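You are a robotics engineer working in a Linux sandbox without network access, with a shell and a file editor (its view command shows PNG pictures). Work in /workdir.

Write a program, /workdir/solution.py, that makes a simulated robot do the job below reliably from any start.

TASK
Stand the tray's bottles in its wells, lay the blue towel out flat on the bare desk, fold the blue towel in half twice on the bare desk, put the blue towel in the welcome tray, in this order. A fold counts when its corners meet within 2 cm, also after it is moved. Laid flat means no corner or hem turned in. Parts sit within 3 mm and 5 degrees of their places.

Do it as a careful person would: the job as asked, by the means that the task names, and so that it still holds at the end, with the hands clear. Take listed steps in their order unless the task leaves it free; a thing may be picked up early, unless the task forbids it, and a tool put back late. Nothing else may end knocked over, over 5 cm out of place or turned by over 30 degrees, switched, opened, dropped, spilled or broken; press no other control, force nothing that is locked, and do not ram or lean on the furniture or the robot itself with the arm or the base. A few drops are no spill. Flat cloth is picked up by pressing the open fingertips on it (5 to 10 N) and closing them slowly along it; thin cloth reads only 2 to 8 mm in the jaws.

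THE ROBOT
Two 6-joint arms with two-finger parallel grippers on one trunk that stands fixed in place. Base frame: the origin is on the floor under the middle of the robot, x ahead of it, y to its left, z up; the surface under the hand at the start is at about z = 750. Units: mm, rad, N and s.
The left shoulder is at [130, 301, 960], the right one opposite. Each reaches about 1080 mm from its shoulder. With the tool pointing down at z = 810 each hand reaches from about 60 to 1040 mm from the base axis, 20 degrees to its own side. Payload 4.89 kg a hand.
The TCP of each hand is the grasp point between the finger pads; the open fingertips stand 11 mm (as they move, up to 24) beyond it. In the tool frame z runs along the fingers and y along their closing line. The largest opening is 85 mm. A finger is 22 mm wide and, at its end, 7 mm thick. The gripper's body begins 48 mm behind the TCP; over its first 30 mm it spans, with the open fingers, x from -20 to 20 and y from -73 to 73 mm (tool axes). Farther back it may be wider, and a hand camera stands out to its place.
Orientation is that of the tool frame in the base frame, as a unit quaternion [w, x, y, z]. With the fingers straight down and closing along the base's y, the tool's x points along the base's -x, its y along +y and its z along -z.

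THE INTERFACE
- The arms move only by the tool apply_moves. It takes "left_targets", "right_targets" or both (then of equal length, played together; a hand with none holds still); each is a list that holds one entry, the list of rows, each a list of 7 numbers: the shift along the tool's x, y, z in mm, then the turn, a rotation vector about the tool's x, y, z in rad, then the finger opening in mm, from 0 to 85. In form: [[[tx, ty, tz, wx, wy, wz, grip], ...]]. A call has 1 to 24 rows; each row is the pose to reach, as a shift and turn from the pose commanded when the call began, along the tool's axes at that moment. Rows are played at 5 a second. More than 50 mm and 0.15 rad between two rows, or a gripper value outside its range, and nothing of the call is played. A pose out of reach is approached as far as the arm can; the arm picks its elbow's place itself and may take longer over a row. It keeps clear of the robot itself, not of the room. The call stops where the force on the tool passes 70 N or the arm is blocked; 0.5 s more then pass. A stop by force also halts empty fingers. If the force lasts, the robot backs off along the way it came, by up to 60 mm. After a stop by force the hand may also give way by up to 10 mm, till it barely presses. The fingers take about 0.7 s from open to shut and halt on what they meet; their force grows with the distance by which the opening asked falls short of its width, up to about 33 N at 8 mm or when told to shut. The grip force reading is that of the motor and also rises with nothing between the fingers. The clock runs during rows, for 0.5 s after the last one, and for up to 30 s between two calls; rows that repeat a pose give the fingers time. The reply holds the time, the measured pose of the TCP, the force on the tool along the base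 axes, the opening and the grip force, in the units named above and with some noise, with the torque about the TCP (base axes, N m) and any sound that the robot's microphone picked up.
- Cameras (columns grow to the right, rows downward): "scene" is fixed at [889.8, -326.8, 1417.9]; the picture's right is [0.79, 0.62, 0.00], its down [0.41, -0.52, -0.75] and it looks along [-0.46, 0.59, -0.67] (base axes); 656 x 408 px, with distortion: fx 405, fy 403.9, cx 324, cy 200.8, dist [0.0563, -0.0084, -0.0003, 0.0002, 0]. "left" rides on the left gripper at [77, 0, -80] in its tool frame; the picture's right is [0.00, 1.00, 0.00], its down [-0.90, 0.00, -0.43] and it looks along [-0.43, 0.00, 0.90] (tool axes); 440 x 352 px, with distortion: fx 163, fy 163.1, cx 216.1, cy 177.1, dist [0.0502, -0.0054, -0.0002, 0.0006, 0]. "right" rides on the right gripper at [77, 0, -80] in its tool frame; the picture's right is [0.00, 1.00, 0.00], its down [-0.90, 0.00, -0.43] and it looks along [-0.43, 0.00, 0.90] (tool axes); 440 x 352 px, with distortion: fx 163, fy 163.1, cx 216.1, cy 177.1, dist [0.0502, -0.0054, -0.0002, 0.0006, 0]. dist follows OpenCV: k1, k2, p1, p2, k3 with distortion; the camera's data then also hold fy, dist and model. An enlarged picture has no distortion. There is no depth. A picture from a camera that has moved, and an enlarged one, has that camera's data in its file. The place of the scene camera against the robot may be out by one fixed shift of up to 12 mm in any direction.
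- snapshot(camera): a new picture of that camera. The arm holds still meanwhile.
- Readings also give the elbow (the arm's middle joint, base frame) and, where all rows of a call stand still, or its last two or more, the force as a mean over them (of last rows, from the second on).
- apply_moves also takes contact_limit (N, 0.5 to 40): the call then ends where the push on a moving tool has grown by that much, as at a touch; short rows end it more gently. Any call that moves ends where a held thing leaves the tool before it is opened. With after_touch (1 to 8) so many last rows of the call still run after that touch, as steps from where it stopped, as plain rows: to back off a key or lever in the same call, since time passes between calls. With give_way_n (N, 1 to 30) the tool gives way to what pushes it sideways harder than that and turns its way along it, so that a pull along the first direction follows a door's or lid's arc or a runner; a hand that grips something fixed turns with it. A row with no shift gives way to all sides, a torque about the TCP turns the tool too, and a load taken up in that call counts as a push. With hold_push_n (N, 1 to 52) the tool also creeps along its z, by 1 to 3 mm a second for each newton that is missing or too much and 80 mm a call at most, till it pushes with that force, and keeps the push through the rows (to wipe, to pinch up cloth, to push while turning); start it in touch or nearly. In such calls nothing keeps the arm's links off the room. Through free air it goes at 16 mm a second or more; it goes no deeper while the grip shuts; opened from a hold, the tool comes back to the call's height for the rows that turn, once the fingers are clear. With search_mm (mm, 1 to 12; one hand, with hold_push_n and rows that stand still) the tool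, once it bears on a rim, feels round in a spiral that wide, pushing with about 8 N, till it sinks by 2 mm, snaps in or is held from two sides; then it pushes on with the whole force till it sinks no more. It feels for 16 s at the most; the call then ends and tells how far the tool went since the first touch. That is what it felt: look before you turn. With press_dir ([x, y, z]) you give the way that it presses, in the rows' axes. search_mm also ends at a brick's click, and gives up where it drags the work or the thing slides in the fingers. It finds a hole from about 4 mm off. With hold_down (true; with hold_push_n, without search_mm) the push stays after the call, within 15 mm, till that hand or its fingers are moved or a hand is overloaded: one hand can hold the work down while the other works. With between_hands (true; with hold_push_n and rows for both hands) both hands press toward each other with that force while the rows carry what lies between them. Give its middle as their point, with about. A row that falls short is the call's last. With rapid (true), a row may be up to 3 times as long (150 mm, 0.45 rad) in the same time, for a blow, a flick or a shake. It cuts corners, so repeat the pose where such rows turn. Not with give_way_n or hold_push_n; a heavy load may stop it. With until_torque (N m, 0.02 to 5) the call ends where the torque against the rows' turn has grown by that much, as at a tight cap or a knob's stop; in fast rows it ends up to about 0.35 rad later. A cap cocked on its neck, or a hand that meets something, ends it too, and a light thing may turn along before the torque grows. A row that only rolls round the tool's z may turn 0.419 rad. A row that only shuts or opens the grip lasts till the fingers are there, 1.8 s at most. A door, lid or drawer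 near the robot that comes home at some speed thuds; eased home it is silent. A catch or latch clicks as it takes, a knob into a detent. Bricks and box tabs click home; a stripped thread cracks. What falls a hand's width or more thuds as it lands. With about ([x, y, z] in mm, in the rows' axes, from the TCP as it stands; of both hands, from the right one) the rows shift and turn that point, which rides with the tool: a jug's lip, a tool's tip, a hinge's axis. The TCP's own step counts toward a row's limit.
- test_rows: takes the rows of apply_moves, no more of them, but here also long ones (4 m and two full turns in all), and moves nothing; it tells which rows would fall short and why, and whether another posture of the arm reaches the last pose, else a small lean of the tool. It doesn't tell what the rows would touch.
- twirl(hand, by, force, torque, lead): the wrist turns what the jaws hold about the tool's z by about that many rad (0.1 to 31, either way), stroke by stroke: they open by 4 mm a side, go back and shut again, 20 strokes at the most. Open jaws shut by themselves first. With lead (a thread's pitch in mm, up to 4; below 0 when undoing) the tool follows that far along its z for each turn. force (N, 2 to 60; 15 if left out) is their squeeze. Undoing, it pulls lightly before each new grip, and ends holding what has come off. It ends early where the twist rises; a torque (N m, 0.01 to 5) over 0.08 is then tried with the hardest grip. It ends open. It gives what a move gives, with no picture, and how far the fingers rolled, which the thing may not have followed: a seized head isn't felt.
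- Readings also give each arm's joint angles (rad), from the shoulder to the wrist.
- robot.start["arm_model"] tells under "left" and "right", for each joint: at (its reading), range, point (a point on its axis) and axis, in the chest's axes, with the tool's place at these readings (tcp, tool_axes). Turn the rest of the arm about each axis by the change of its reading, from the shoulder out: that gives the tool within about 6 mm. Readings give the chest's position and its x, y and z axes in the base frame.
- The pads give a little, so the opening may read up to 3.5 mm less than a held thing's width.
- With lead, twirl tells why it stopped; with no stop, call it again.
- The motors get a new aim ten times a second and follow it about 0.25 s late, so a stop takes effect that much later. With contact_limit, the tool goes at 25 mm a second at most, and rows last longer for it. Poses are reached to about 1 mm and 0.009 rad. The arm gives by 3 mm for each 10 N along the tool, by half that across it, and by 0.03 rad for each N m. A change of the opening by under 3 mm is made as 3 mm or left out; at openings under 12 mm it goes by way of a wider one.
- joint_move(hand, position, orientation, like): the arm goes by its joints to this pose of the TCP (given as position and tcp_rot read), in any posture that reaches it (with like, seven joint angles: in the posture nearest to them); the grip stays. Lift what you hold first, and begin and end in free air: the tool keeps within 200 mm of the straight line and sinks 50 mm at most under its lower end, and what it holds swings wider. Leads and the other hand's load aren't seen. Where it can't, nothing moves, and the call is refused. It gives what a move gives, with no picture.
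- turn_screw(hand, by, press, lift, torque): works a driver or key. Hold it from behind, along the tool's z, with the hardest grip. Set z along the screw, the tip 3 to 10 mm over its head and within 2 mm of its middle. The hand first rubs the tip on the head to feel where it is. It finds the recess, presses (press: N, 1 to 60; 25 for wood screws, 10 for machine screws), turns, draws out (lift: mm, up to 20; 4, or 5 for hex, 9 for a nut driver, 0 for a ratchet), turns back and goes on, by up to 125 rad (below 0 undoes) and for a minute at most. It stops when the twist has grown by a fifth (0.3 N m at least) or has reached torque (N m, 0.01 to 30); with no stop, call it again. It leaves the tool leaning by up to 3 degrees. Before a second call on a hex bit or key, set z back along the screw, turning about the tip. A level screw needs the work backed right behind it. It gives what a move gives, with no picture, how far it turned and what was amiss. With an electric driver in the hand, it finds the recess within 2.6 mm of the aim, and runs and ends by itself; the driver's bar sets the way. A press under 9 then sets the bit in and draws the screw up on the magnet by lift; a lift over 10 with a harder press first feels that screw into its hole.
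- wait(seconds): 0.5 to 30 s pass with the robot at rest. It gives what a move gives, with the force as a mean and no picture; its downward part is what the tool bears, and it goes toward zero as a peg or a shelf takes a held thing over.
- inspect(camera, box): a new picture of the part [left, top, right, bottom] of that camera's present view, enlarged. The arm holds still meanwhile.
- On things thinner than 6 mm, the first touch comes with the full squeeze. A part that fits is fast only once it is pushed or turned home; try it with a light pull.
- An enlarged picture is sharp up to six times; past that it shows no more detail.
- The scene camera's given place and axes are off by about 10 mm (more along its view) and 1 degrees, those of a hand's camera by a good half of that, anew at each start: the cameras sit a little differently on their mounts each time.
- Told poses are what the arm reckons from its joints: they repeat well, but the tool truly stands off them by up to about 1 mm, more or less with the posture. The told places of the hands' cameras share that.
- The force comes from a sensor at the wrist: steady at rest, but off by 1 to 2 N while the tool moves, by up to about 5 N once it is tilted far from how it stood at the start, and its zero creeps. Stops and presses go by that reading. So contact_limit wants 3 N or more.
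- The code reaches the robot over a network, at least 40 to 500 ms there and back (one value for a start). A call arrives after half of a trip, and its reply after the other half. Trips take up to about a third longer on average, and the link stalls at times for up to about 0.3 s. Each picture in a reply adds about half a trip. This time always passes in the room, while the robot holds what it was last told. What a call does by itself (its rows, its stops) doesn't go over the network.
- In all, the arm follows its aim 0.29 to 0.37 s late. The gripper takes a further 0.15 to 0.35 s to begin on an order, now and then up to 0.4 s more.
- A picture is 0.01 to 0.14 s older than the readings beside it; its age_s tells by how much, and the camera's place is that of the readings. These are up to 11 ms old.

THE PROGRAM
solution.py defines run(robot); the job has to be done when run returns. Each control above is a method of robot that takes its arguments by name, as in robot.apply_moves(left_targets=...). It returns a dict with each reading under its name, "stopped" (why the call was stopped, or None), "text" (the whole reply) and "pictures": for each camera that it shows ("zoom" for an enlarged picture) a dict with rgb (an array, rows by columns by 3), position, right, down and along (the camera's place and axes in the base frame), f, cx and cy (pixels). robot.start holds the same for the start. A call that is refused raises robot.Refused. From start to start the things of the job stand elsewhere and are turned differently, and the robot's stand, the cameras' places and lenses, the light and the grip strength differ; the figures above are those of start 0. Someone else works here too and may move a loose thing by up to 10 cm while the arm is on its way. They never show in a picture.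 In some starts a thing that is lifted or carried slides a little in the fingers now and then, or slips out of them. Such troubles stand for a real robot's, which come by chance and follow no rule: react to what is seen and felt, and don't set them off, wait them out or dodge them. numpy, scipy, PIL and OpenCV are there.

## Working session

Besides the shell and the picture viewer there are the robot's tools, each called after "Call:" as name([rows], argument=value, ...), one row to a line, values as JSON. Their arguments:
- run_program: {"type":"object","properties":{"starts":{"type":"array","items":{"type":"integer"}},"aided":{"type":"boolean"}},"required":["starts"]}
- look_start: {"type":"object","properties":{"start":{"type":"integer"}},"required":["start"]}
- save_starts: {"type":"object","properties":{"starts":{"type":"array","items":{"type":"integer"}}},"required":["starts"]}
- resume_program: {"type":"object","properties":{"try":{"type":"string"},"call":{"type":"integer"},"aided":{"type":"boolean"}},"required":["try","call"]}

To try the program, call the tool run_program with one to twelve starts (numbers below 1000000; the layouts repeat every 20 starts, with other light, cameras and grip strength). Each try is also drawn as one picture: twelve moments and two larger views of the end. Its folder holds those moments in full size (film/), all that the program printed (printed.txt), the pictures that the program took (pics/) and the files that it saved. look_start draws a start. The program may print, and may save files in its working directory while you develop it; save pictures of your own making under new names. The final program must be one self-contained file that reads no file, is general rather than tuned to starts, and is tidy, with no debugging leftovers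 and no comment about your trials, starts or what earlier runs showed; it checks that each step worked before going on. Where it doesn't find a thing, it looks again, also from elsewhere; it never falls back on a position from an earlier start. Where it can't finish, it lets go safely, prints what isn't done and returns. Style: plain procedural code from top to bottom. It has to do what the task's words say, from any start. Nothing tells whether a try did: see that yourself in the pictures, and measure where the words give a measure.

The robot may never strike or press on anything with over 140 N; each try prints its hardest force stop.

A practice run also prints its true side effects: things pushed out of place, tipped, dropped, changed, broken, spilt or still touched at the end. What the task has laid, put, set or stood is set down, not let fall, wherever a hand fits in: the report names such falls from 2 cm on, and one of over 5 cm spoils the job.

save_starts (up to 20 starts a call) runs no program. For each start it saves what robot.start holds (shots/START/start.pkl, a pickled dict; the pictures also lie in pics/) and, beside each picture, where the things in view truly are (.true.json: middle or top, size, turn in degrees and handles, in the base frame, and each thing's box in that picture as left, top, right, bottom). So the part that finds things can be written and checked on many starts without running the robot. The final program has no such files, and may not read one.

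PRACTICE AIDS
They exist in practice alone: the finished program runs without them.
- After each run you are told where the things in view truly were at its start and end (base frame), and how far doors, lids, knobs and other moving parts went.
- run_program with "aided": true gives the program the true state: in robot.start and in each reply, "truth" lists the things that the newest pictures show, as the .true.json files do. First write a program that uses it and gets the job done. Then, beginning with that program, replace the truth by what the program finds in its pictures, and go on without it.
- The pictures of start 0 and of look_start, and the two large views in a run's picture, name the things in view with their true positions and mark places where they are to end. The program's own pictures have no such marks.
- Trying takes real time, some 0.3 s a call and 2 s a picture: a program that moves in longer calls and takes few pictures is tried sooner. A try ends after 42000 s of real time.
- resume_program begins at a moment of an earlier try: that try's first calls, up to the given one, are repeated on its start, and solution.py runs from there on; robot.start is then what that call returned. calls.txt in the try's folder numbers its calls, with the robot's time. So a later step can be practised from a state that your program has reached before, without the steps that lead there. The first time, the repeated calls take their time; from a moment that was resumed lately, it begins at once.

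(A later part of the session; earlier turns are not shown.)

View /workdir/view/a.png

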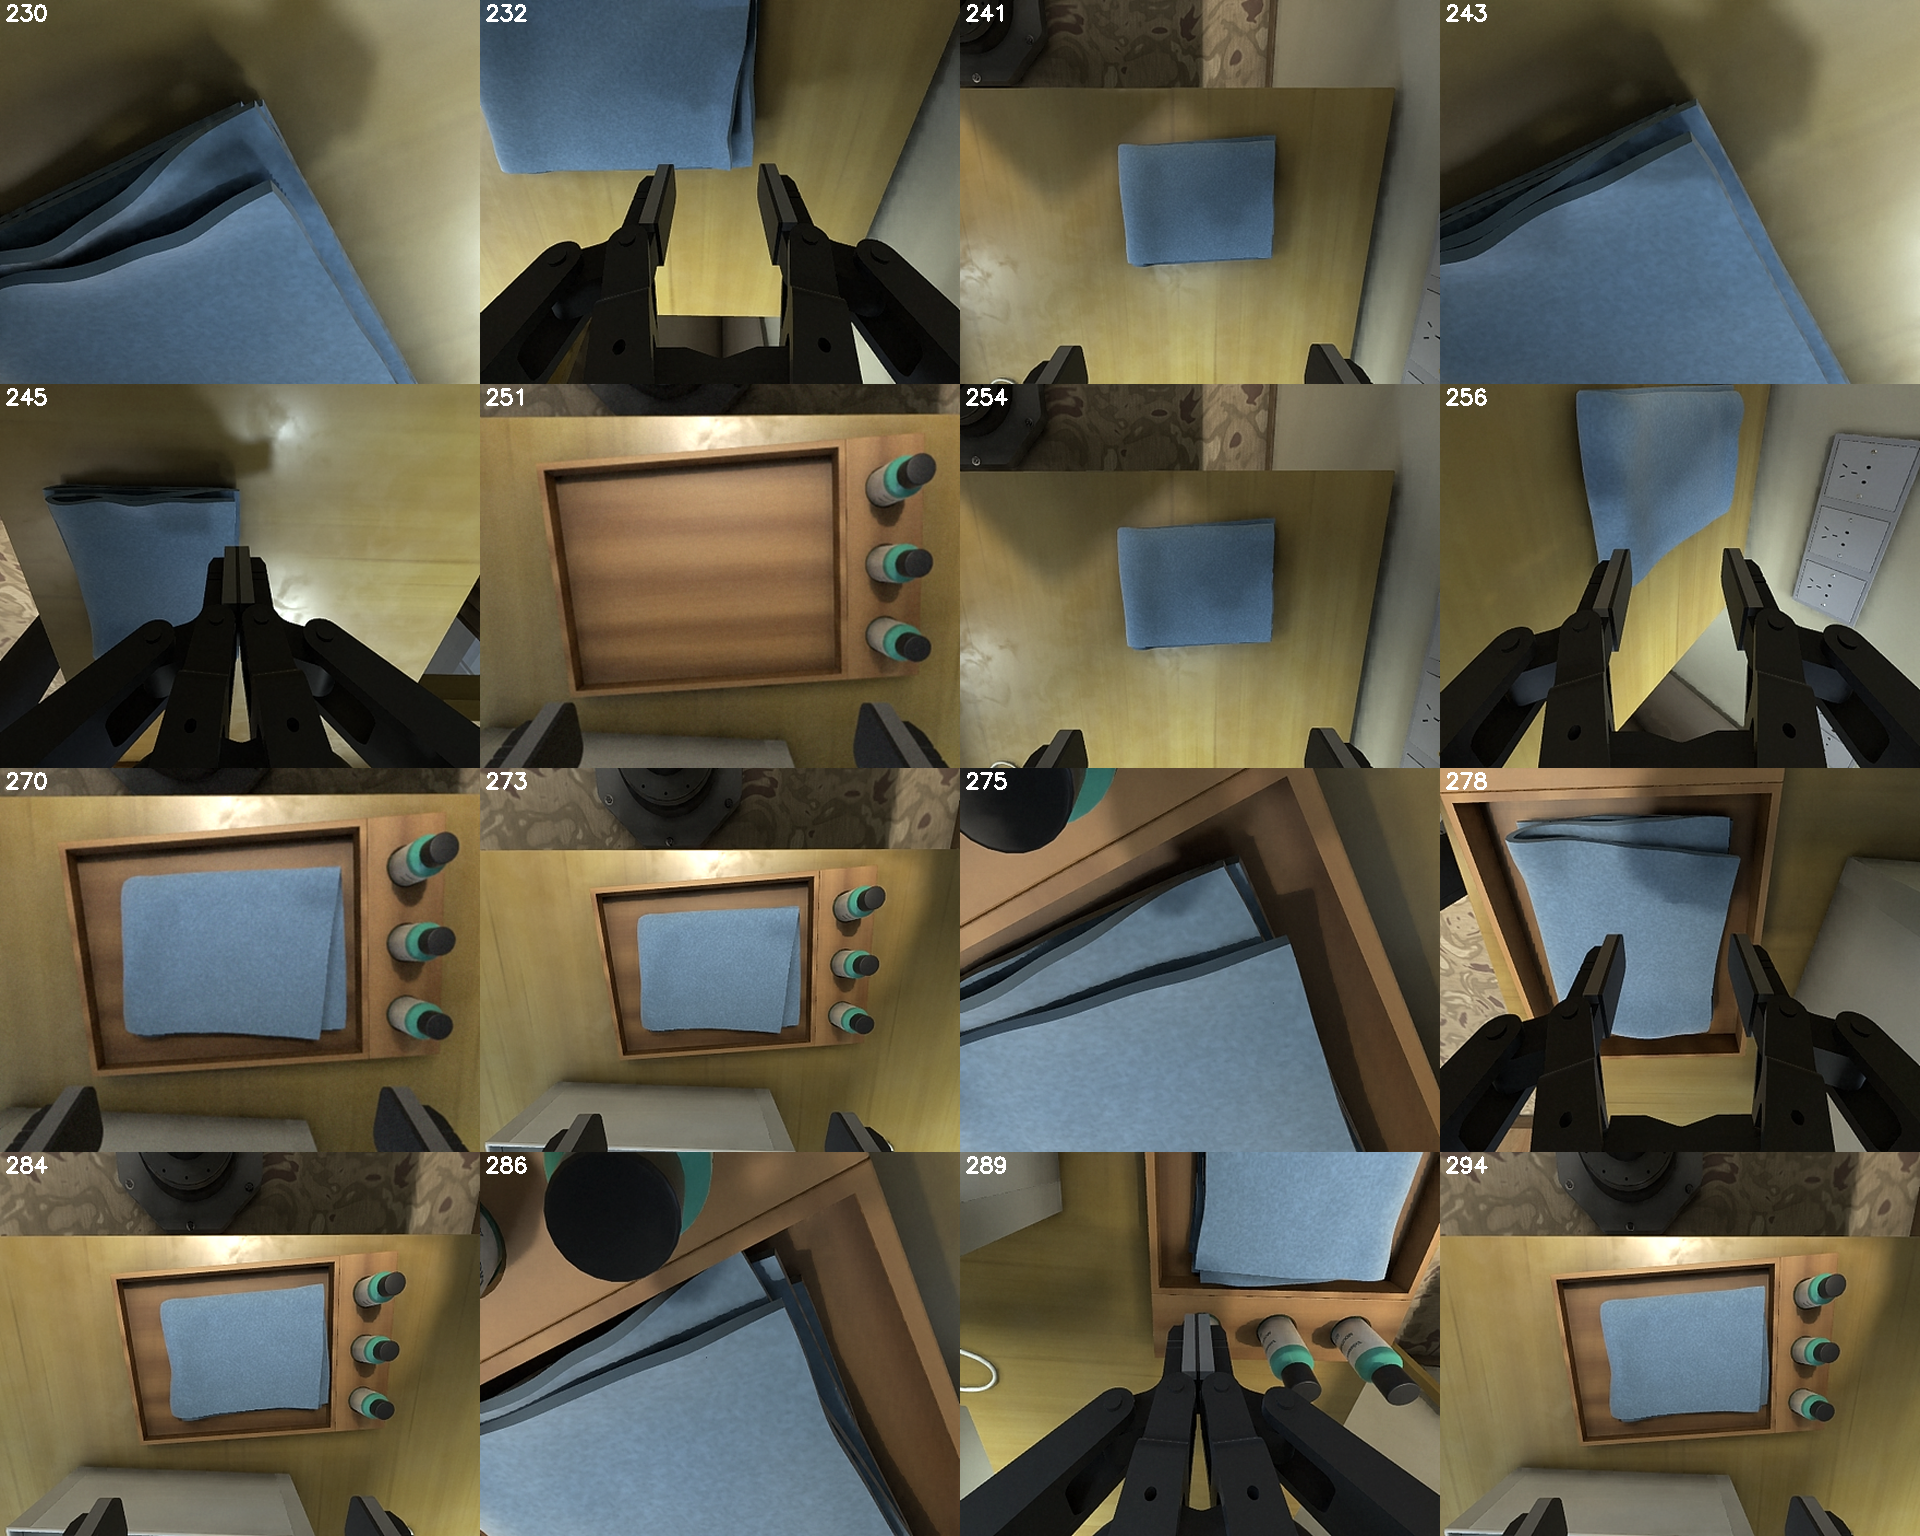

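View /workdir/view/b.png

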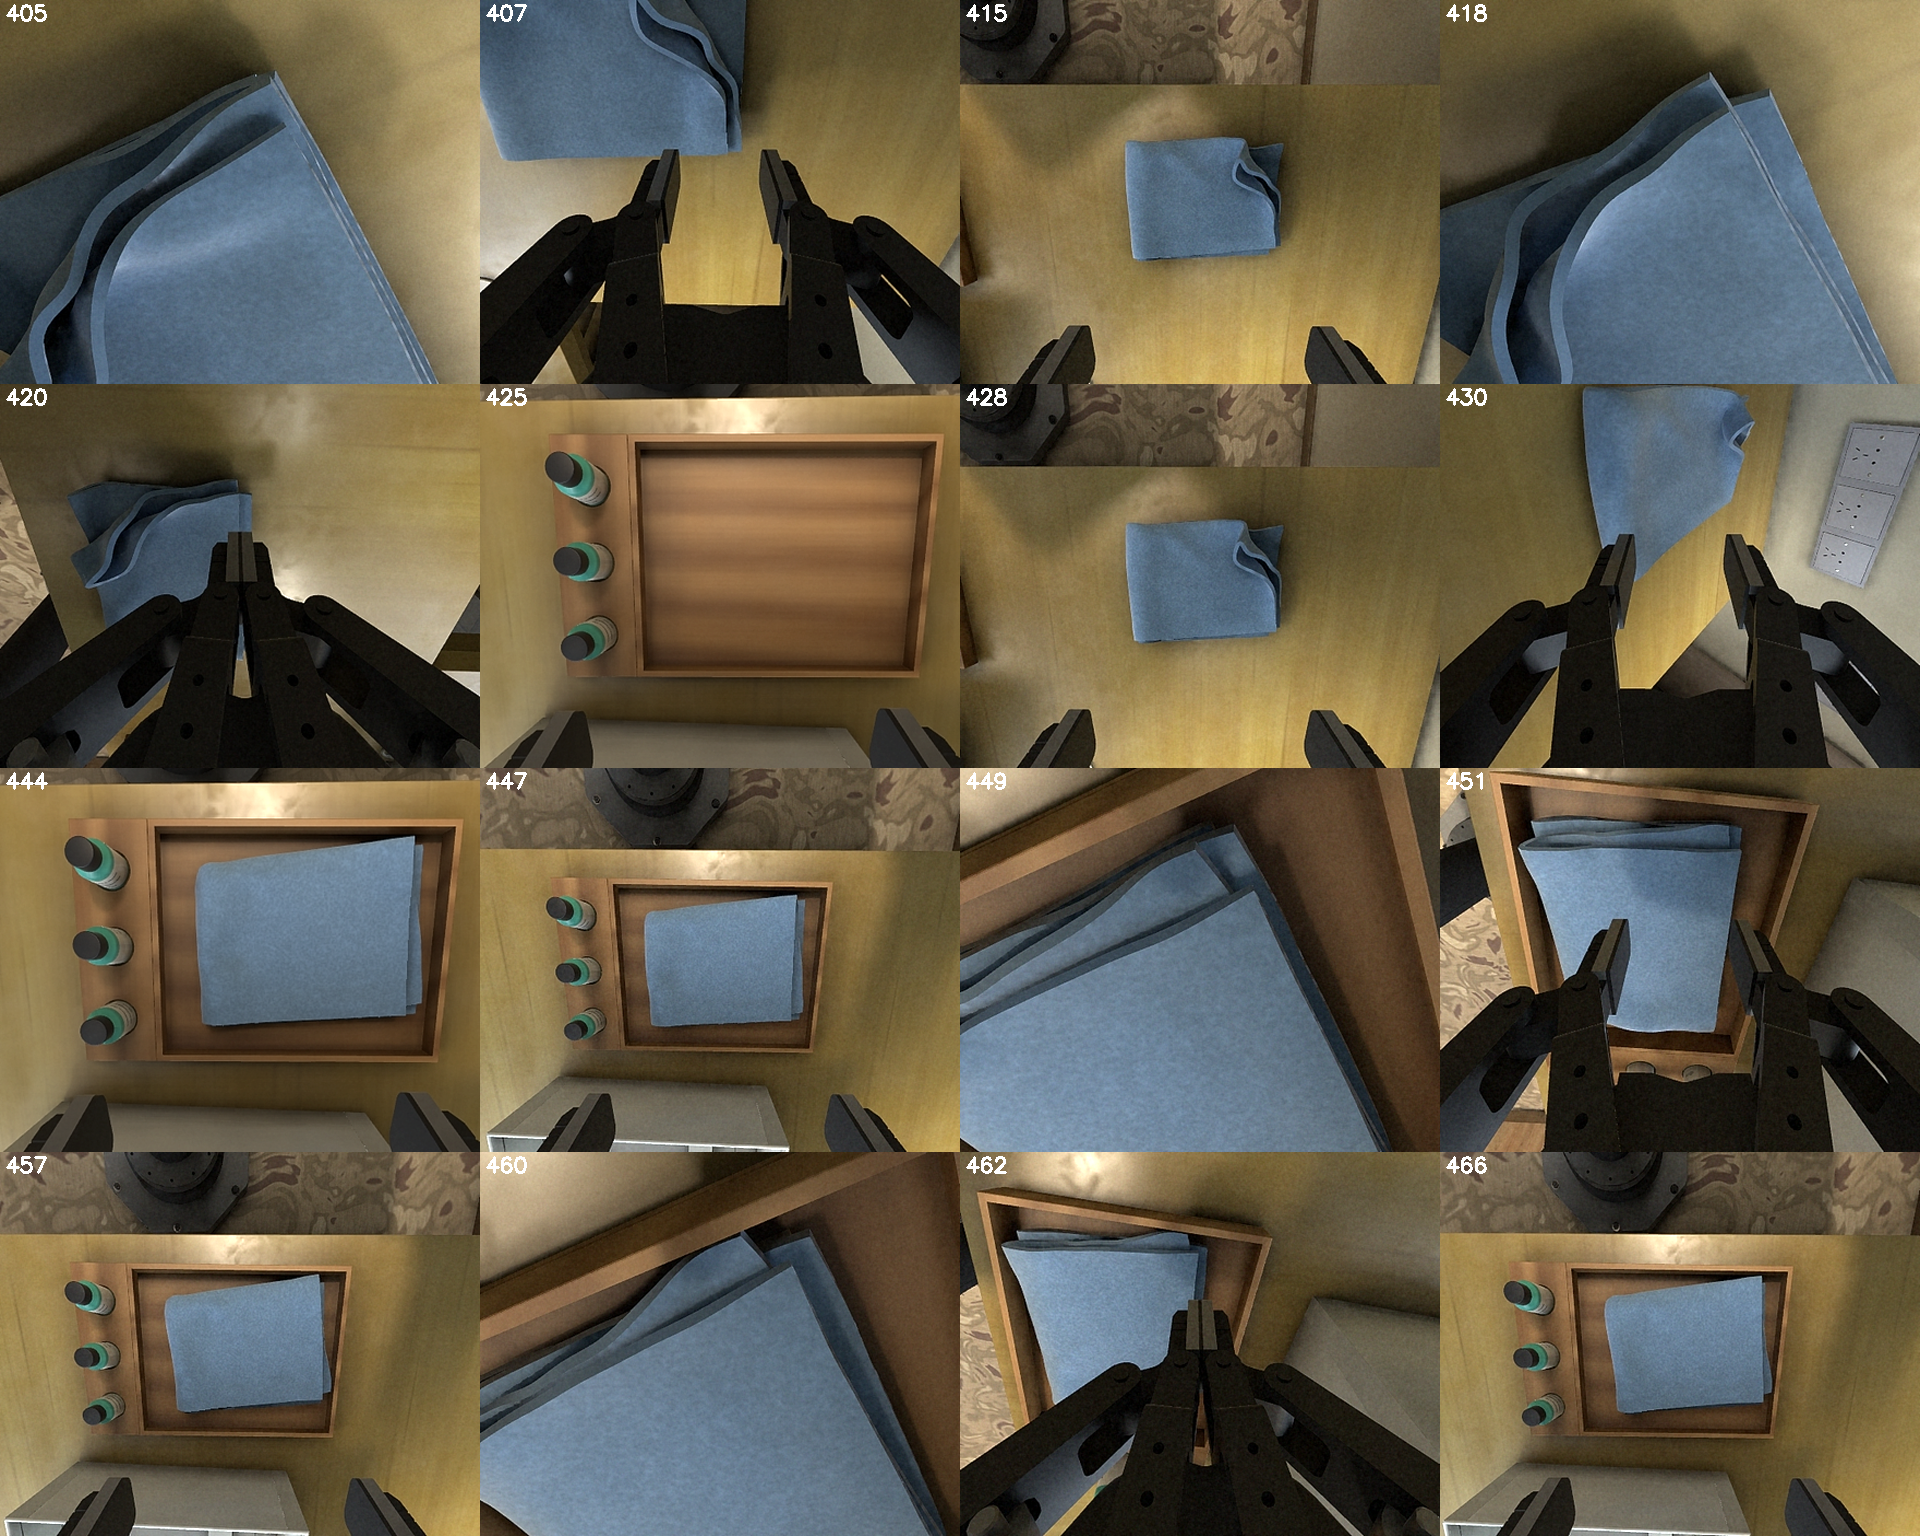

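```bash
cd /workdir && cat dev/strokes.py; cat dev/transp.py; cat dev/hooks.py | head -150; ls runs | sed 's/_.*//' | uniq -c | tail -15
```

```text
import glob,re,ast,numpy as np,sys
rows=[]
for f in sorted(glob.glob('/workdir/runs/'+(sys.argv[1] if len(sys.argv)>1 else '')+'*/log.txt')):
    L=[l for l in open(f) if ' STACK ' in l or ' stroked ' in l or '===' in l]
    for a,b,c in zip(L,L[1:],L[2:]):
        if ' stroked [' in b and ' STACK ' in a and ' STACK ' in c and 'true' in a:
            A,C=[np.array(ast.literal_eval(re.search(r'true (\[\[.*?\]\])',x).group(1))) for x in (a,c)]
            F=ast.literal_eval(b[b.rindex('['):]); sh=np.array(re.search(r'stroked \[(.*?)\]',b).group(1).split(),float)
            z=re.search(r' l\[-?\d+,-?\d+,(\d+)\]',b).group(1)
            d=(C-C[0])-(A-A[0])
            rows.append((F[2],f.split('/')[3],round(np.hypot(*sh)),z,(A-A[0])[1:,0].tolist(),d[1:,0].tolist(),d[1:,1].tolist()))
for r in sorted(rows): print(*r)
import glob,re,ast,numpy as np,sys
for f in sorted(glob.glob('/workdir/runs/'+(sys.argv[1] if len(sys.argv)>1 else '')+'*/log.txt')):
    L=[l for l in open(f) if ' STACK ' in l and 'true' in l or '=== put_in' in l]
    T=[l for l in open(f) if ' TRAY ' in l]
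    for a,b,c in zip(L,L[1:],L[2:]):
        if 'put_in' in b and ' STACK ' in a and ' STACK ' in c:
            A,C,E=[np.array(ast.literal_eval(re.search(r'true (\[\[.*?\]\])',x).group(1))) for x in (a,c,L[-1])]
            s=int(re.search(r'start(\d+)',f).group(1))
            p=lambda X:str((X-X[0])[1:].T.tolist()).replace(' ','')
            print(f.split('/')[3],'L' if s%20 in (17,18) else ' ',p(A),p(C),p(E),re.search(r'XY \d+',T[-1]).group(0) if T else '')


import pickle, time
D = {"n": 0, "log": open("log.txt", "w"), "t": 0}

def log(*a):
    D["log"].write(f"{D['t']:.0f} " + " ".join(str(x) for x in a) + "\n"); D["log"].flush()

def rel(P):
    P = np.array(P, float)
    P[..., 0] -= world.get("front", 0); P[..., 1] -= world.get("tray_end", 0)
    return str(P.round().astype(int).tolist()).replace(" ", "")

def dev_read(reply):
    D["n"] += 1
    D["t"] = reply.get("t", D["t"])
    if reply.get("truth"):
        D["truth"] = reply["truth"]
    if reply.get("stopped") and "changed by as much" not in reply["stopped"]:
        log("STOP", reply["stopped"][:150], hands())
    D["last"] = reply

def hands():
    return " ".join(f"{h[0]}{rel(hand[h]['p'])}o={hand[h]['opening']}" for h in HANDS)

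def dev_keep(h, pic):
    pickle.dump((pic, D.get("truth"), {h: dict(hand[h]) for h in HANDS}, {k: v for k, v in world.items() if k != "robot"}), open(f"{D['n'] - 1:03d}_{h[0]}.pkl", "wb"))

def truth(name):
    return [t for t in D.get("truth", []) if t["name"] == name]

def towel_truth():
    t = truth("blue towel")
    if not t: return ""
    c = np.array(t[0]['own_corners'])
    d = norm(c[:, None] - c)
    extra = f" SPREAD {d.max():.0f}" if d.max() < 80 else f" PAIRS {np.sort(d, 1)[:, 1].max():.0f}" if np.sort(d, 1)[:, 1].max() < 50 else ""
    return f"open {t[0]['lies_open']} top {t[0]['top_z']:.0f} {rel(c)}{extra}"

def tray_truth(wells, bottles):
    T = [t for t in truth("welcome tray") if "centre" in t]
    out = ""
    if T:
        a = np.radians(T[0]["yaw"]); c = np.array(T[0]["centre"][:2]) + 132 * toward(a)
        out += f"wellerr {(wells.mean(0) - c).round(1)}"
        W = [c + k * 63 * across(toward(a)) for k in (-1, 0, 1)]
        for t in truth("mouthwash bottle"):
            p = np.array(t["centre"][:2])
            e = min([b - p for b in bottles], key=norm).round() if bottles else None
            out += f" | z{t['centre'][2]:.0f} t{t['tilt']} w{min(norm(w - p) for w in W):.0f}"
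    return out

def held_truth():
    T = truth("mouthwash bottle")
    if not T: return ""
    b = min(T, key=lambda t: norm(np.array(t["centre"][:2]) - hand["right"]["p"][:2]))
    return f"held {(np.array(b['centre']) - hand['right']['p']).round()} tilt {b['tilt']}"

def fold_report(tag, outline, way):
    middle, along, length = fold_frame(outline, way)
    local = (outline - middle) @ np.c_[along, across(along)]
    widths = [round(np.ptp(local[np.abs(local[:, 0] - s * (length / 2 - 25)) < 10, 1])) for s in (-1, 0, 1)]
    extra = ""
    if truth("blue towel"):
        c = np.array(truth("blue towel")[0]["own_corners"]); c = c[np.argsort(c[:, 2])]
        l = (c[:, :2] - middle) @ np.c_[along, across(along)]
        if tag == "FOLD1":
            ends = [l[l[:, 0] * s > 0] for s in (-1, 1)]
            extra = "top-bottom " + " ".join(str((e[-1] - e[0]).round().astype(int).tolist()) for e in ends if len(e))
        else:
            d = l - l.mean(0)
            extra = f"along {d[:, 0].round().astype(int).tolist()} across {d[:, 1].round().astype(int).tolist()} XY {norm(l[:, None] - l).max():.0f} 3D {norm(c[:, None] - c).max():.0f}"
        extra += f" z {(c[:, 2] - 750).astype(int).tolist()}"
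    log(tag, f"call {D['n'] - 1} len {length:.0f} widths {widths} sides {as_rectangle(outline)[1].round().astype(int).tolist()} area {area(outline) / TOWEL_LONG / TOWEL_SHORT:.3f}", extra)

def dev_border(*a):
    D["border"] = a

class Enough(Exception):
    pass

def dev_round(outline):
    D["round"] = D.get("round", 0) + 1
    if "rounds" in P and (D["round"] > P["rounds"] or D["round"] > 1 and area(outline) < P.get("least", 0) * TOWEL_AREA):
        raise Enough()
      1 087
      1 088
      1 089
      1 090
     12 091
     12 092
     12 093
     12 094
      1 095
      1 096
     12 097
     12 098
     12 099
     12 100
     12 101
```

```bash
cd /workdir && cat src/e_cloth.py
```

```text
# ---------------------------------------------------------------- seeing the towel

def on_desk(depth, side):
    """The point so far behind the desk's front edge and so far to the left of the tray."""
    return np.array([world["front"] + depth, world["tray_end"] + side])


def area(outline):
    return cv2.contourArea(outline.astype(np.float32), True)


def towel_outline(pic, z, darkest=25):
    """The outline of the largest blue patch, anticlockwise on the level z with a point every 2 mm, or None."""
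    r, _, b = channels(pic)
    near = cv2.dilate(towel_mask(pic, darkest), np.ones((5, 5)))
    blueness = cv2.resize(np.where(near, (b - r) / (b + r + 10), -0.2), None, fx=3, fy=3)
    hem = 2 * int(3.5 * pic["f"] / (pic["position"][2] - z)) + 1
    blue = cv2.morphologyEx((blueness > 0.03).astype(np.uint8), cv2.MORPH_CLOSE, np.ones((hem, hem)))
    contours = cv2.findContours(blue, cv2.RETR_EXTERNAL, cv2.CHAIN_APPROX_NONE)[0]
    largest = max(contours, key=cv2.contourArea, default=None)
    if largest is None or len(largest) < 200:
        return None
    points = gaussian_filter1d(on_level(pic, (largest[:, 0] - 1) / 3, z), 2, axis=0, mode="wrap")
    points = points if area(points) > 0 else points[::-1]
    way = np.r_[0, np.cumsum(norm(np.diff(points, axis=0)))]
    return np.stack([np.interp(np.arange(0, way[-1], 2.0), way, c) for c in points.T], -1)


def survey(middle=None, z=DESK + 4):
    """The outline of the whole towel, seen from above."""
    middle = on_desk(190, 220) if middle is None else middle
    for attempt in range(8):
        h = "left" if middle[1] > world["tray"]["low"][1] else "right"
        make_way(h)
        travel({h: [rise(h, 880), (at(middle + [40, 0], min(1070 + 30 * attempt, 1150)), down(0, 0.15), 85)]}, rest=1)
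        pic = picture(h, [85, 20, 355, 236])
        outline = towel_outline(pic, z)
        log("survey", None if outline is None else round(area(outline) / 1000), towel_truth())  # dev
        if outline is not None and in_view(pic, at(outline, z), 3).all():
            world.update(outline=outline, level=z, eye=pic["position"])
            return outline
        middle = on_desk(190, (-100, 400, -450)[attempt % 3]) if outline is None else outline.mean(0)
        middle = np.clip(middle, on_desk(40, -550), on_desk(300, 400))
    raise Trouble("the towel was not found")


def still_there(h):
    """Whether this hand's camera shows no wood inside the outline that was last seen, at any height that the towel may have."""
    pic = picture(h, [60, 100, 380, 351])
    outline, eye, level = world["outline"], world["eye"], world["level"]
    inside = outline + 0.6 * across(np.roll(outline, -5, 0) - np.roll(outline, 5, 0))
    depths = np.array([cv2.pointPolygonTest(outline.astype(np.float32), tuple(point), True) for point in inside])
    inside = at(inside[(depths > 9) & (norm(outline - hand[h]["p"][:2]) < 170)], level)
    r, _, b = channels(pic)
    heights = np.arange(0, 80, 10) if level == DESK + 4 and not lies_flat(outline) else np.zeros(1)
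    points = inside + (eye - inside) * heights[:, None, None] / (eye[2] - level)
    wood = (sample(pic, r - 1.5 * b, points) > 10) & in_view(pic, points)
    log("still", wood.all(0).sum())  # dev
    return wood.all(0).sum() < 20


def straight_fit(points):
    """A point on the line through these points, its direction, and how far they stray from it."""
    middle = points.mean(0)
    way = np.linalg.svd(points - middle, full_matrices=False)[2][0]
    return middle, way * np.sign(way @ (points[-1] - points[0])), np.abs((points - middle) @ across(way)).max()


def tip_at(outline, i):
    """The outline's tip at this index; a square, crisp one is likely to be one of the towel's own corners."""
    a, way_in, stray_in = straight_fit(outline[np.arange(i - 22, i - 2) % len(outline)])
    b, way_out, stray_out = straight_fit(outline[np.arange(i + 3, i + 23) % len(outline)])
    tip = {"index": i, "point": outline[i], "square": False}
    if abs(way_in @ way_out) < 0.17 and max(stray_in, stray_out) < 1.5:
        meet = a + way_in * ((b - a) @ across(way_out)) / (way_in @ across(way_out))
        if norm(outline - meet).min() < 4:
            tip.update(point=meet, square=True)
    return tip


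def tips(outline):
    before, after = outline - np.roll(outline, 8, 0), np.roll(outline, -8, 0) - outline
    bend = wrap(heading(after.T) - heading(before.T))
    return [tip_at(outline, i) for i in np.flatnonzero((bend > 0.7) & (bend == maximum_filter1d(bend, 17, mode="wrap")))]


def inward_at(outline, point):
    """The direction from this point of the outline into the cloth."""
    around = point + np.array(list(product(range(-40, 41, 4), repeat=2)))
    contour = outline.astype(np.float32)
    return unit(np.mean([p for p in around if norm(p - point) < 42 and cv2.pointPolygonTest(contour, tuple(p), False) > 0], 0) - point)


def as_rectangle(outline):
    """The outline's four outermost tips, anticlockwise with a long side first, and the lengths of the sides."""
    box = cv2.boxPoints(cv2.minAreaRect(outline.astype(np.float32)))
    along = unit(max(box[1] - box[0], box[2] - box[1], key=norm))
    diagonals = [a * along + b * across(along) for a, b in ((-1, -1), (1, -1), (1, 1), (-1, 1))]
    corners = np.array([tip_at(outline, np.argmax(outline @ diagonal))["point"] for diagonal in diagonals])
    return corners, norm(np.roll(corners, -1, 0) - corners)


def far_corners(outline):
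    """The right and the left end of the outline's far long side."""
    corners = as_rectangle(outline)[0]
    return corners[:2] if corners[1, 1] > corners[0, 1] else corners[2:]


def on_bare_desk(outline):
    tray = np.abs((outline - world["tray"]["middle"]) @ tray_axes()) - TRAY_HALF
    depths = outline[:, 0] - world["front"]
    return tray.max(1).min() > 2 and depths.min() > 12 and depths.max() < DESK_DEPTH - 12


def lies_flat(outline):
    """Whether the towel shows its full size and has no corner missing."""
    corners, sides = as_rectangle(outline)
    beyond = max(-cv2.pointPolygonTest(corners.astype(np.float32), tuple(point), True) for point in outline)
    log("flat?", sides.round(), round(beyond), round(area(outline) / TOWEL_LONG / TOWEL_SHORT, 3))  # dev
    return np.abs(sides - [TOWEL_LONG, TOWEL_SHORT] * 2).max() < 15 and beyond < 20 and area(outline) > 0.96 * TOWEL_AREA


# ---------------------------------------------------------------- handling the towel

HOLD_YAW = {"left": np.pi / 2, "right": -np.pi / 2}  # the jaws close along x and the cameras face each other
LEAST_SPAN = 185.0                                   # which keeps the cameras apart


def room_for_fingers(point, R, width):
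    """Whether both fingertips come down on the desk or on the floor of the tray's compartment."""
    ends = point + np.array(list(product((-11, 11), (-width / 2 - 7, width / 2 + 7)))) @ R[:2, :2].T
    off_tray = (np.abs((ends - world["tray"]["middle"]) @ tray_axes()) > TRAY_HALF + 3).any(1)
    in_compartment = (np.abs((ends - compartment()) @ tray_axes()) < COMPARTMENT_HALF - 3).all()
    return in_compartment or off_tray.all() and np.all(np.abs(ends[:, 0] - world["front"] - DESK_DEPTH / 2) < DESK_DEPTH / 2 + 4)


def pinch_poses(h, point, yaw, freedom):
    """The (cost, position, orientation) of each way to put both fingertips on this point, about this yaw, best first."""
    poses = []
    for twist in np.arange(-int(freedom / 0.26), int(freedom / 0.26) + 1) * 0.26:
        if abs(yaw + twist) > {"left": 2.9, "right": 2.0}[h] or not room_for_fingers(point, down(yaw + twist), PINCH_WIDTH):
            continue
        for lean in np.arange(-12, 13) * 0.07:
            R = down(yaw + twist, lean, yaw + twist)
            p = at(point, DESK + 11 * abs(np.sin(lean))) - tip_length(PINCH_WIDTH) * R[:, 2]
            if fits(h, p, R) and reaches(h, p + 75 * UP, R):
                poses.append((abs(twist) + abs(lean), p, R))
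    return sorted(poses, key=lambda pose: pose[0])


def hands_apart(left, right):
    gaps = norm(hand_balls(*left)[:, None] - hand_balls(*right)) - HAND_BALLS[:, 3] - HAND_BALLS[:, 3:]
    return gaps.min() > 25


def pair_poses(a, b, freedom):
    """Poses for both hands that pinch these two points across the line between them, or None."""
    right, left = (a, b) if (b - a) @ toward(1.15) > 0 else (b, a)
    yaw = heading(left - right)
    if abs(yaw - 1.6) > 0.75 or norm(a - b) < LEAST_SPAN:
        return None
    rights, lefts = pinch_poses("right", right, yaw - np.pi, freedom), pinch_poses("left", left, yaw, freedom)
    for r, l in sorted(product(rights[:30], lefts[:30]), key=lambda pair: pair[0][0] + pair[1][0]):
        if hands_apart(l[1:], r[1:]):
            return {"left": l[1:], "right": r[1:]}
    return None


def hover(poses, width):
    """Brings the hands over their poses, and makes sure that the towel has not been moved meanwhile."""
    z = CLEAR if "right" in poses else 900
    travel({h: [rise(h, z), (above(h, p, R, z), R, width), (p + 75 * UP, R, width)] for h, (p, R) in poses.items()}, rest=1)
    if not still_there(next(iter(poses))):
        raise Moved("the towel is no longer where it was")


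def pinch(poses):
    """Presses the open fingertips on the cloth and shuts them along it; if they catch nothing, again, wider and farther in."""
    hover(poses, PINCH_WIDTH)
    travel({h: [(p + 25 * UP, None, None)] for h, (p, R) in poses.items()})
    for h, (p, R) in poses.items():
        for width in (PINCH_WIDTH, PINCH_WIDTH + 14):
            touch_down(h, p[2] - 10)
            rows = [(hand[h]["p"], R, grip) for grip in (width, width, *np.linspace(width - 4, 0, 8), 0)]
            play({h: rows}, hold_push_n=7, press_dir=(-R[2]).tolist())
            move(h, hand[h]["p"] + 6 * UP)
            log("pinch", hands())  # dev
            if hand[h]["opening"] > 1.2:
                break
            move(h, grip=PINCH_WIDTH + 14, rest=3)
            move(h, p + at(7 * unit(world["outline"].mean(0) - p[:2]), 25))
        else:
            raise Trouble("the jaws did not catch the towel")


def fingertips(h):
    return hand[h]["p"] + tip_length(0) * hand[h]["R"][:, 2]


def hold_pose(h, tip, yaw=None):
    """How a hand holds the towel with its fingertips at this point: leaning as far as its reach asks, and off the left shoulder."""
    outward = unit(tip[:2] - ARM_BASE[h])
    off_shoulder = turned([0, max(345 - norm([tip[0], world["tray_end"] + 42] - ARM_BASE["left"]), 0) / 160, 0])
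    for lean in np.arange(0.15 * (h == "right"), 1.3, 0.05):
        R = off_shoulder @ down(HOLD_YAW[h] if yaw is None else yaw, lean, heading(outward))
        p = tip - tip_length(0) * R[:, 2]
        if reaches(h, p + at(6 * outward, 0), R):
            break
    return p, R, None


def deepest(limit, side, z):
    """How far behind the desk's front edge, up to this limit, the right hand can hold the towel."""
    depths = np.arange(limit, limit - 60, -5)
    return next((depth for depth in depths if fits("right", *hold_pose("right", at(on_desk(depth, side), z))[:2])), depths[-1])


def check_held(hands):
    if any(hand[h]["opening"] < 1.2 for h in hands):
        raise Trouble("the towel slipped out of the jaws")


def carry(paths, yaw=None, speed=120, rest=0):
    """Takes the held towel through these points."""
    travel({h: [hold_pose(h, p, yaw) for p in path] for h, path in paths.items()}, speed=speed, rest=rest)
    check_held(paths)


def lift(hands, z):
    travel({h: [rise(h, z)] for h in hands}, speed=130)
    check_held(hands)


def lay_down(ends, hang, drag=60):
    """Brushes the hanging towel's foot over the desk, toward the robot, and lowers the rest till the fingertips are at these ends."""
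    paths = {h: np.linspace(at(end + [hang + drag, 0], DESK + hang + 12), at(end, DESK + 18), 5) for h, end in ends.items()}
    carry({h: [path[0] + 15 * UP, path[0]] for h, path in paths.items()}, rest=3)
    carry({h: path[1:] for h, path in paths.items()})


def let_go(hands, width, way):
    travel({h: [(None, None, width)] for h in hands}, rest=3)
    travel({h: [(hand[h]["p"] + at(15 * way, 45), None, None)] for h in hands}, speed=80)


def put_towel_down():
    """Lowers the towel onto the desk if a hand has lifted it, and frees both hands."""
    holding = [h for h in HANDS if hand[h]["grip"] == 0 and 1.2 < hand[h]["opening"] < 20 and hand[h]["p"][2] > 800]
    if holding:
        off_tray = 200 if holding == ["left"] else 50
        ends = {h: np.clip(fingertips(h)[:2], on_desk(220, off_tray), on_desk(220, 450)) for h in holding}
        route({h: [hold_pose(h, at(end, z)) for z in (1050, 780)] for h, end in ends.items()}, speed=120)
    route({h: [(None, None, 50)] for h in HANDS}, rest=3)
    route({h: [rise(h, 930)] for h in HANDS}, speed=120)
```

```bash
cd /workdir && for r in 094 098 099 100; do python3 dev/transp.py $r; done; for r in 098 099 100; do python3 dev/strokes.py $r; done | sort -n | awk '{$2=substr($2,1,3) substr($2,10); print}' | tr -d ',' 
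```

```text
094_start201   [[0,-3,-7],[-6,-9,-1]] [[0,-17,-31],[-5,-6,-5]] [[2,-3,-5],[-5,-1,3]] XY 9
094_start202   [[-1,1,-8],[-6,0,-1]] [[1,-14,-30],[-5,0,-5]] [[4,-1,-6],[-5,2,0]] XY 11
094_start204   [[-1,-4,-11],[-7,-9,-2]] [[-4,-23,-39],[-7,-5,-8]] [[1,2,-1],[-6,2,1]] XY 11
094_start207   [[-3,-6,-8],[-11,-8,-6]] [[-2,-21,-34],[-10,-7,-12]] [[4,-5,-8],[-8,-3,-5]] XY 17
094_start209   [[-1,1,-10],[-6,-5,0]] [[-2,-16,-31],[-6,-8,-10]] [[11,2,-1],[-3,-2,1]] XY 10
094_start212   [[8,-6,-6],[16,7,6]] [[3,-17,-27],[12,3,-2]] [[13,-3,-5],[14,6,4]] XY 26
094_start214   [[-1,-8,-9],[-5,-8,-1]] [[1,-15,-27],[-6,-8,-9]] [[14,12,7],[-2,0,3]] XY 14
094_start215   [[-2,1,-7],[-2,9,6]] [[0,-17,-30],[-2,5,1]] [[6,-7,-5],[-2,6,4]] XY 15
094_start217 L [[-3,8,0],[-3,12,5]] [[7,-4,-19],[-2,6,0]] [[14,16,6],[0,10,4]] XY 19
094_start218 L [[0,4,0],[-7,-2,0]] [[6,-5,-18],[-8,2,1]] [[16,11,7],[-8,-1,-5]] XY 19
094_start219   [[3,9,-3],[-6,1,-4]] [[-1,2,-16],[-7,-4,-12]] [[6,15,-2],[-1,5,-1]] XY 19
098_start400   [[-3,0,1],[-6,-5,0]] [[0,1,-15],[-5,-4,-6]] [[4,6,-3],[-2,-1,1]] XY 10
098_start401   [[-4,-4,-8],[-9,-4,-4]] [[-2,-15,-29],[-8,-5,-13]] [[6,2,-1],[-3,2,-1]] XY 8
098_start403   [[-5,-5,-3],[-5,-5,-5]] [[-2,-11,-24],[-4,-5,-13]] [[6,7,0],[1,9,8]] XY 9
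098_start406   [[-4,-2,-2],[-7,-9,0]] [[-2,-9,-23],[-6,-10,-10]] [[2,1,-6],[-3,-4,-1]] XY 10
098_start407   [[4,9,0],[9,0,2]] [[2,-8,-18],[7,-3,-7]] [[15,11,4],[14,8,7]] XY 20
098_start408   [[-5,-5,-6],[-12,-7,-7]] [[-5,-5,-21],[-9,-4,-9]] [[5,8,-2],[-3,2,4]] XY 9
098_start409   [[2,16,11],[-4,6,13]] [[2,8,-5],[-4,0,1]] [[2,8,0],[-2,6,10]] XY 11
098_start410   [[0,8,-1],[-7,3,-4]] [[0,3,-12],[-6,-4,-11]] [[5,20,6],[-1,14,13]] XY 24
098_start411   [[0,-2,-2],[-4,-4,-1]] [[1,-8,-22],[-4,-4,-7]] [[14,10,5],[4,7,8]] XY 14
098_start414   [[-1,4,0],[-4,0,0]] [[0,-3,-16],[-5,-3,-6]] [[5,6,-4],[-4,-1,-1]] XY 11
098_start417 L [[1,12,5],[-7,-11,-6]] [[7,6,-20],[-7,-12,-20]] [[-24,5,-2],[-9,-1,7]] XY 30
098_start418 L [[1,-1,-2],[-5,-9,-4]] [[4,-3,-22],[-4,-1,-1]] [[17,17,4],[-1,4,5]] XY 18
099_start421   [[-4,2,-5],[-8,-2,-5]] [[-3,-17,-31],[-9,-7,-12]] [[4,3,-10],[-6,2,-2]] XY 16
099_start422   [[-4,-9,-7],[-6,-7,-5]] [[-1,-16,-22],[-6,-4,-7]] [[12,1,-2],[-1,2,0]] XY 16
099_start425   [[-4,0,-1],[-3,-3,2]] [[-2,-3,-20],[-3,-4,-8]] [[5,5,-2],[2,2,2]] XY 12
099_start427   [[-6,-4,-14],[-15,-11,-11]] [[-6,-21,-39],[-13,-10,-20]] [[-1,0,-10],[-10,1,-7]] XY 16
099_start429   [[-2,-2,3],[-5,-6,1]] [[-2,-3,-18],[-4,-4,-1]] [[2,2,-4],[-3,-2,4]] XY 9
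099_start430   [[-3,-3,-6],[-6,-2,-5]] [[-1,-9,-21],[-5,0,-7]] [[3,4,-7],[-4,6,0]] XY 13
099_start433   [[-5,-2,-4],[-9,-6,-6]] [[-3,-1,-16],[-8,-6,-11]] [[1,14,2],[-3,7,5]] XY 16
099_start437 L [[-4,-4,-9],[-8,-6,-4]] [[-15,7,-36],[2,-2,-3]] [[10,11,6],[0,6,6]] XY 12
099_start437 L [[-1,1,-5],[-7,-8,-6]] [[3,-1,-18],[-3,2,-5]] [[10,11,6],[0,6,6]] XY 12
099_start438 L [[-4,-6,-6],[-12,-16,-8]] [[5,2,-19],[-10,-8,-9]] [[14,15,-5],[-7,-5,-6]] XY 20
099_start439   [[2,10,-1],[-5,9,3]] [[1,-2,-18],[-4,7,-1]] [[4,4,0],[-3,8,3]] XY 10
099_start457 L [[-4,-4,-2],[-6,-4,3]] [[6,-4,-22],[2,5,0]] [[11,12,1],[3,10,8]] XY 16
099_start458 L [[-2,-3,-4],[-8,-8,-8]] [[3,-5,-24],[-6,0,-7]] [[9,10,-4],[-3,3,0]] XY 16
100_start440   [[0,2,-2],[-6,-5,-5]] [[0,-14,-27],[-6,-7,-14]] [[9,2,-8],[-2,2,-2]] XY 18
100_start442   [[-6,-6,-10],[-6,2,-4]] [[-2,-19,-34],[-5,2,-9]] [[7,-6,-4],[-3,6,1]] XY 16
100_start443   [[0,-1,-4],[-6,-4,-4]] [[0,-6,-20],[-7,-4,-11]] [[9,9,-4],[-1,5,1]] XY 16
100_start444   [[-1,0,-3],[-5,-3,-1]] [[1,-10,-23],[-4,-3,-7]] [[12,2,-5],[0,2,1]] XY 21
100_start448   [[-1,0,-1],[-4,-2,1]] [[-1,-2,-16],[-4,-1,-2]] [[5,7,-1],[-2,2,3]] XY 7
100_start451   [[0,-1,-5],[-5,-5,-4]] [[0,-11,-23],[-5,-5,-9]] [[9,3,-4],[0,2,1]] XY 14
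100_start452   [[1,0,-2],[-7,-5,-6]] [[-1,-8,-22],[-7,-6,-12]] [[9,3,-4],[-1,0,-1]] XY 16
100_start455   [[-2,-3,-4],[-5,-4,-4]] [[0,-14,-24],[-5,-2,-5]] [[10,6,-1],[-1,4,2]] XY 11
100_start456   [[4,6,-5],[-10,-9,-8]] [[0,-17,-35],[-11,-17,-23]] [[4,4,-2],[-7,-2,-4]] XY 11
100_start477 L [[0,-1,-3],[-5,-9,-1]] [[6,6,-18],[-2,-1,-5]] [[14,24,5],[2,9,5]] XY 25
100_start478 L [[-5,-8,-6],[-11,-16,-5]] [[2,-4,-25],[-11,-14,-14]] [[13,11,-6],[-7,-7,-5]] XY 19
-0.3 099430 25 795 [-1 -9 -21] [4 13 14] [1 6 7]
0.1 098417 19 794 [17 20 2] [7 9 13] [6 8 10]
0.8 098417 16 794 [24 29 15] [-48 -24 -17] [-15 -6 4]
0.9 100444 25 794 [1 -10 -23] [11 12 18] [4 5 8]
0.9 100477 25 794 [6 6 -18] [8 18 23] [4 10 10]
1.0 098414 24 794 [0 -3 -16] [5 9 12] [1 2 5]
1.1 098400 22 795 [0 1 -15] [4 5 12] [3 3 7]
1.1 098417 25 794 [7 6 -20] [10 14 22] [7 9 13]
1.2 098410 17 794 [7 18 4] [1 2 5] [0 7 14]
1.2 100440 25 794 [0 -14 -27] [9 16 19] [4 9 12]
1.3 098418 13 794 [17 17 1] [0 0 3] [0 1 2]
1.3 100448 21 795 [-1 -2 -16] [6 9 15] [2 3 5]
1.4 098409 13 794 [2 8 -5] [2 3 9] [-1 0 0]
1.4 098410 19 794 [0 12 -4] [5 8 10] [6 11 15]
1.4 098410 22 794 [0 3 -12] [7 15 16] [5 9 12]
1.5 098410 14 793 [-1 13 -2] [0 0 -1] [-1 -4 -9]
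1.5 098411 13 795 [12 4 -2] [2 6 7] [3 5 7]
1.5 099429 25 794 [-2 -3 -18] [4 5 14] [1 2 5]
1.6 098403 15 794 [5 1 -6] [1 6 6] [1 7 9]
1.6 100442 14 794 [7 -6 -13] [0 0 9] [0 0 3]
1.6 100455 25 794 [0 -14 -24] [10 20 23] [4 6 7]
1.8 098408 25 795 [-5 -5 -21] [9 11 13] [3 3 6]
1.8 098410 21 793 [-1 13 -3] [6 7 12] [9 9 16]
1.8 098410 21 794 [8 20 9] [-9 -7 -11] [-9 -8 -13]
1.8 099421 25 793 [-3 -17 -31] [7 20 21] [3 9 10]
1.8 099422 25 794 [-1 -16 -22] [13 17 20] [5 6 7]
1.8 099427 14 794 [0 -2 -18] [-1 2 8] [0 1 3]
1.9 098401 13 794 [2 -4 -8] [4 6 7] [3 2 2]
1.9 098406 25 794 [-2 -9 -23] [4 10 17] [3 6 9]
1.9 098410 17 793 [5 20 9] [-5 -8 -13] [-5 -6 -11]
1.9 098418 25 792 [4 -3 -22] [13 20 23] [3 4 4]
1.9 099425 25 794 [-2 -3 -20] [7 8 18] [5 6 10]
2.0 098408 13 794 [4 6 -8] [1 2 6] [3 3 7]
2.0 098409 12 793 [4 11 4] [-2 -3 -4] [3 6 9]
2.1 099439 23 794 [1 -2 -18] [3 6 18] [1 1 4]
2.1 100452 26 793 [-1 -8 -22] [10 11 18] [6 6 11]
2.2 098407 25 792 [2 -8 -18] [13 19 22] [7 11 14]
2.2 099438 25 794 [5 2 -19] [9 13 14] [3 3 3]
2.2 099457 25 795 [6 -4 -22] [5 16 23] [1 5 8]
2.2 100456 19 794 [5 1 -15] [-1 3 13] [2 3 10]
2.3 098403 25 794 [-2 -11 -24] [7 12 18] [4 7 12]
2.3 099437 24 794 [7 1 -15] [1 -10 20] [3 0 6]
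2.5 099433 25 794 [-3 -1 -16] [4 15 18] [5 13 16]
2.5 100451 25 793 [0 -11 -23] [9 14 19] [5 7 10]
2.6 098411 25 793 [1 -8 -22] [11 12 20] [5 6 8]
2.6 099437 25 793 [3 -1 -18] [7 12 24] [3 4 11]
2.7 100443 25 793 [0 -6 -20] [9 15 16] [6 9 12]
3.1 100442 25 792 [-2 -19 -34] [9 13 21] [2 4 7]
3.2 100478 25 793 [2 -4 -25] [11 15 19] [4 7 9]
3.4 100456 25 792 [0 -17 -35] [5 18 20] [2 12 9]
3.6 099427 25 792 [-6 -21 -39] [6 19 21] [3 10 10]
3.6 099437 25 792 [-15 7 -36] [22 -6 21] [-2 10 8]
3.6 099458 25 793 [3 -5 -24] [6 15 20] [3 3 7]
3.7 098401 25 792 [-2 -15 -29] [4 11 21] [2 5 10]
```

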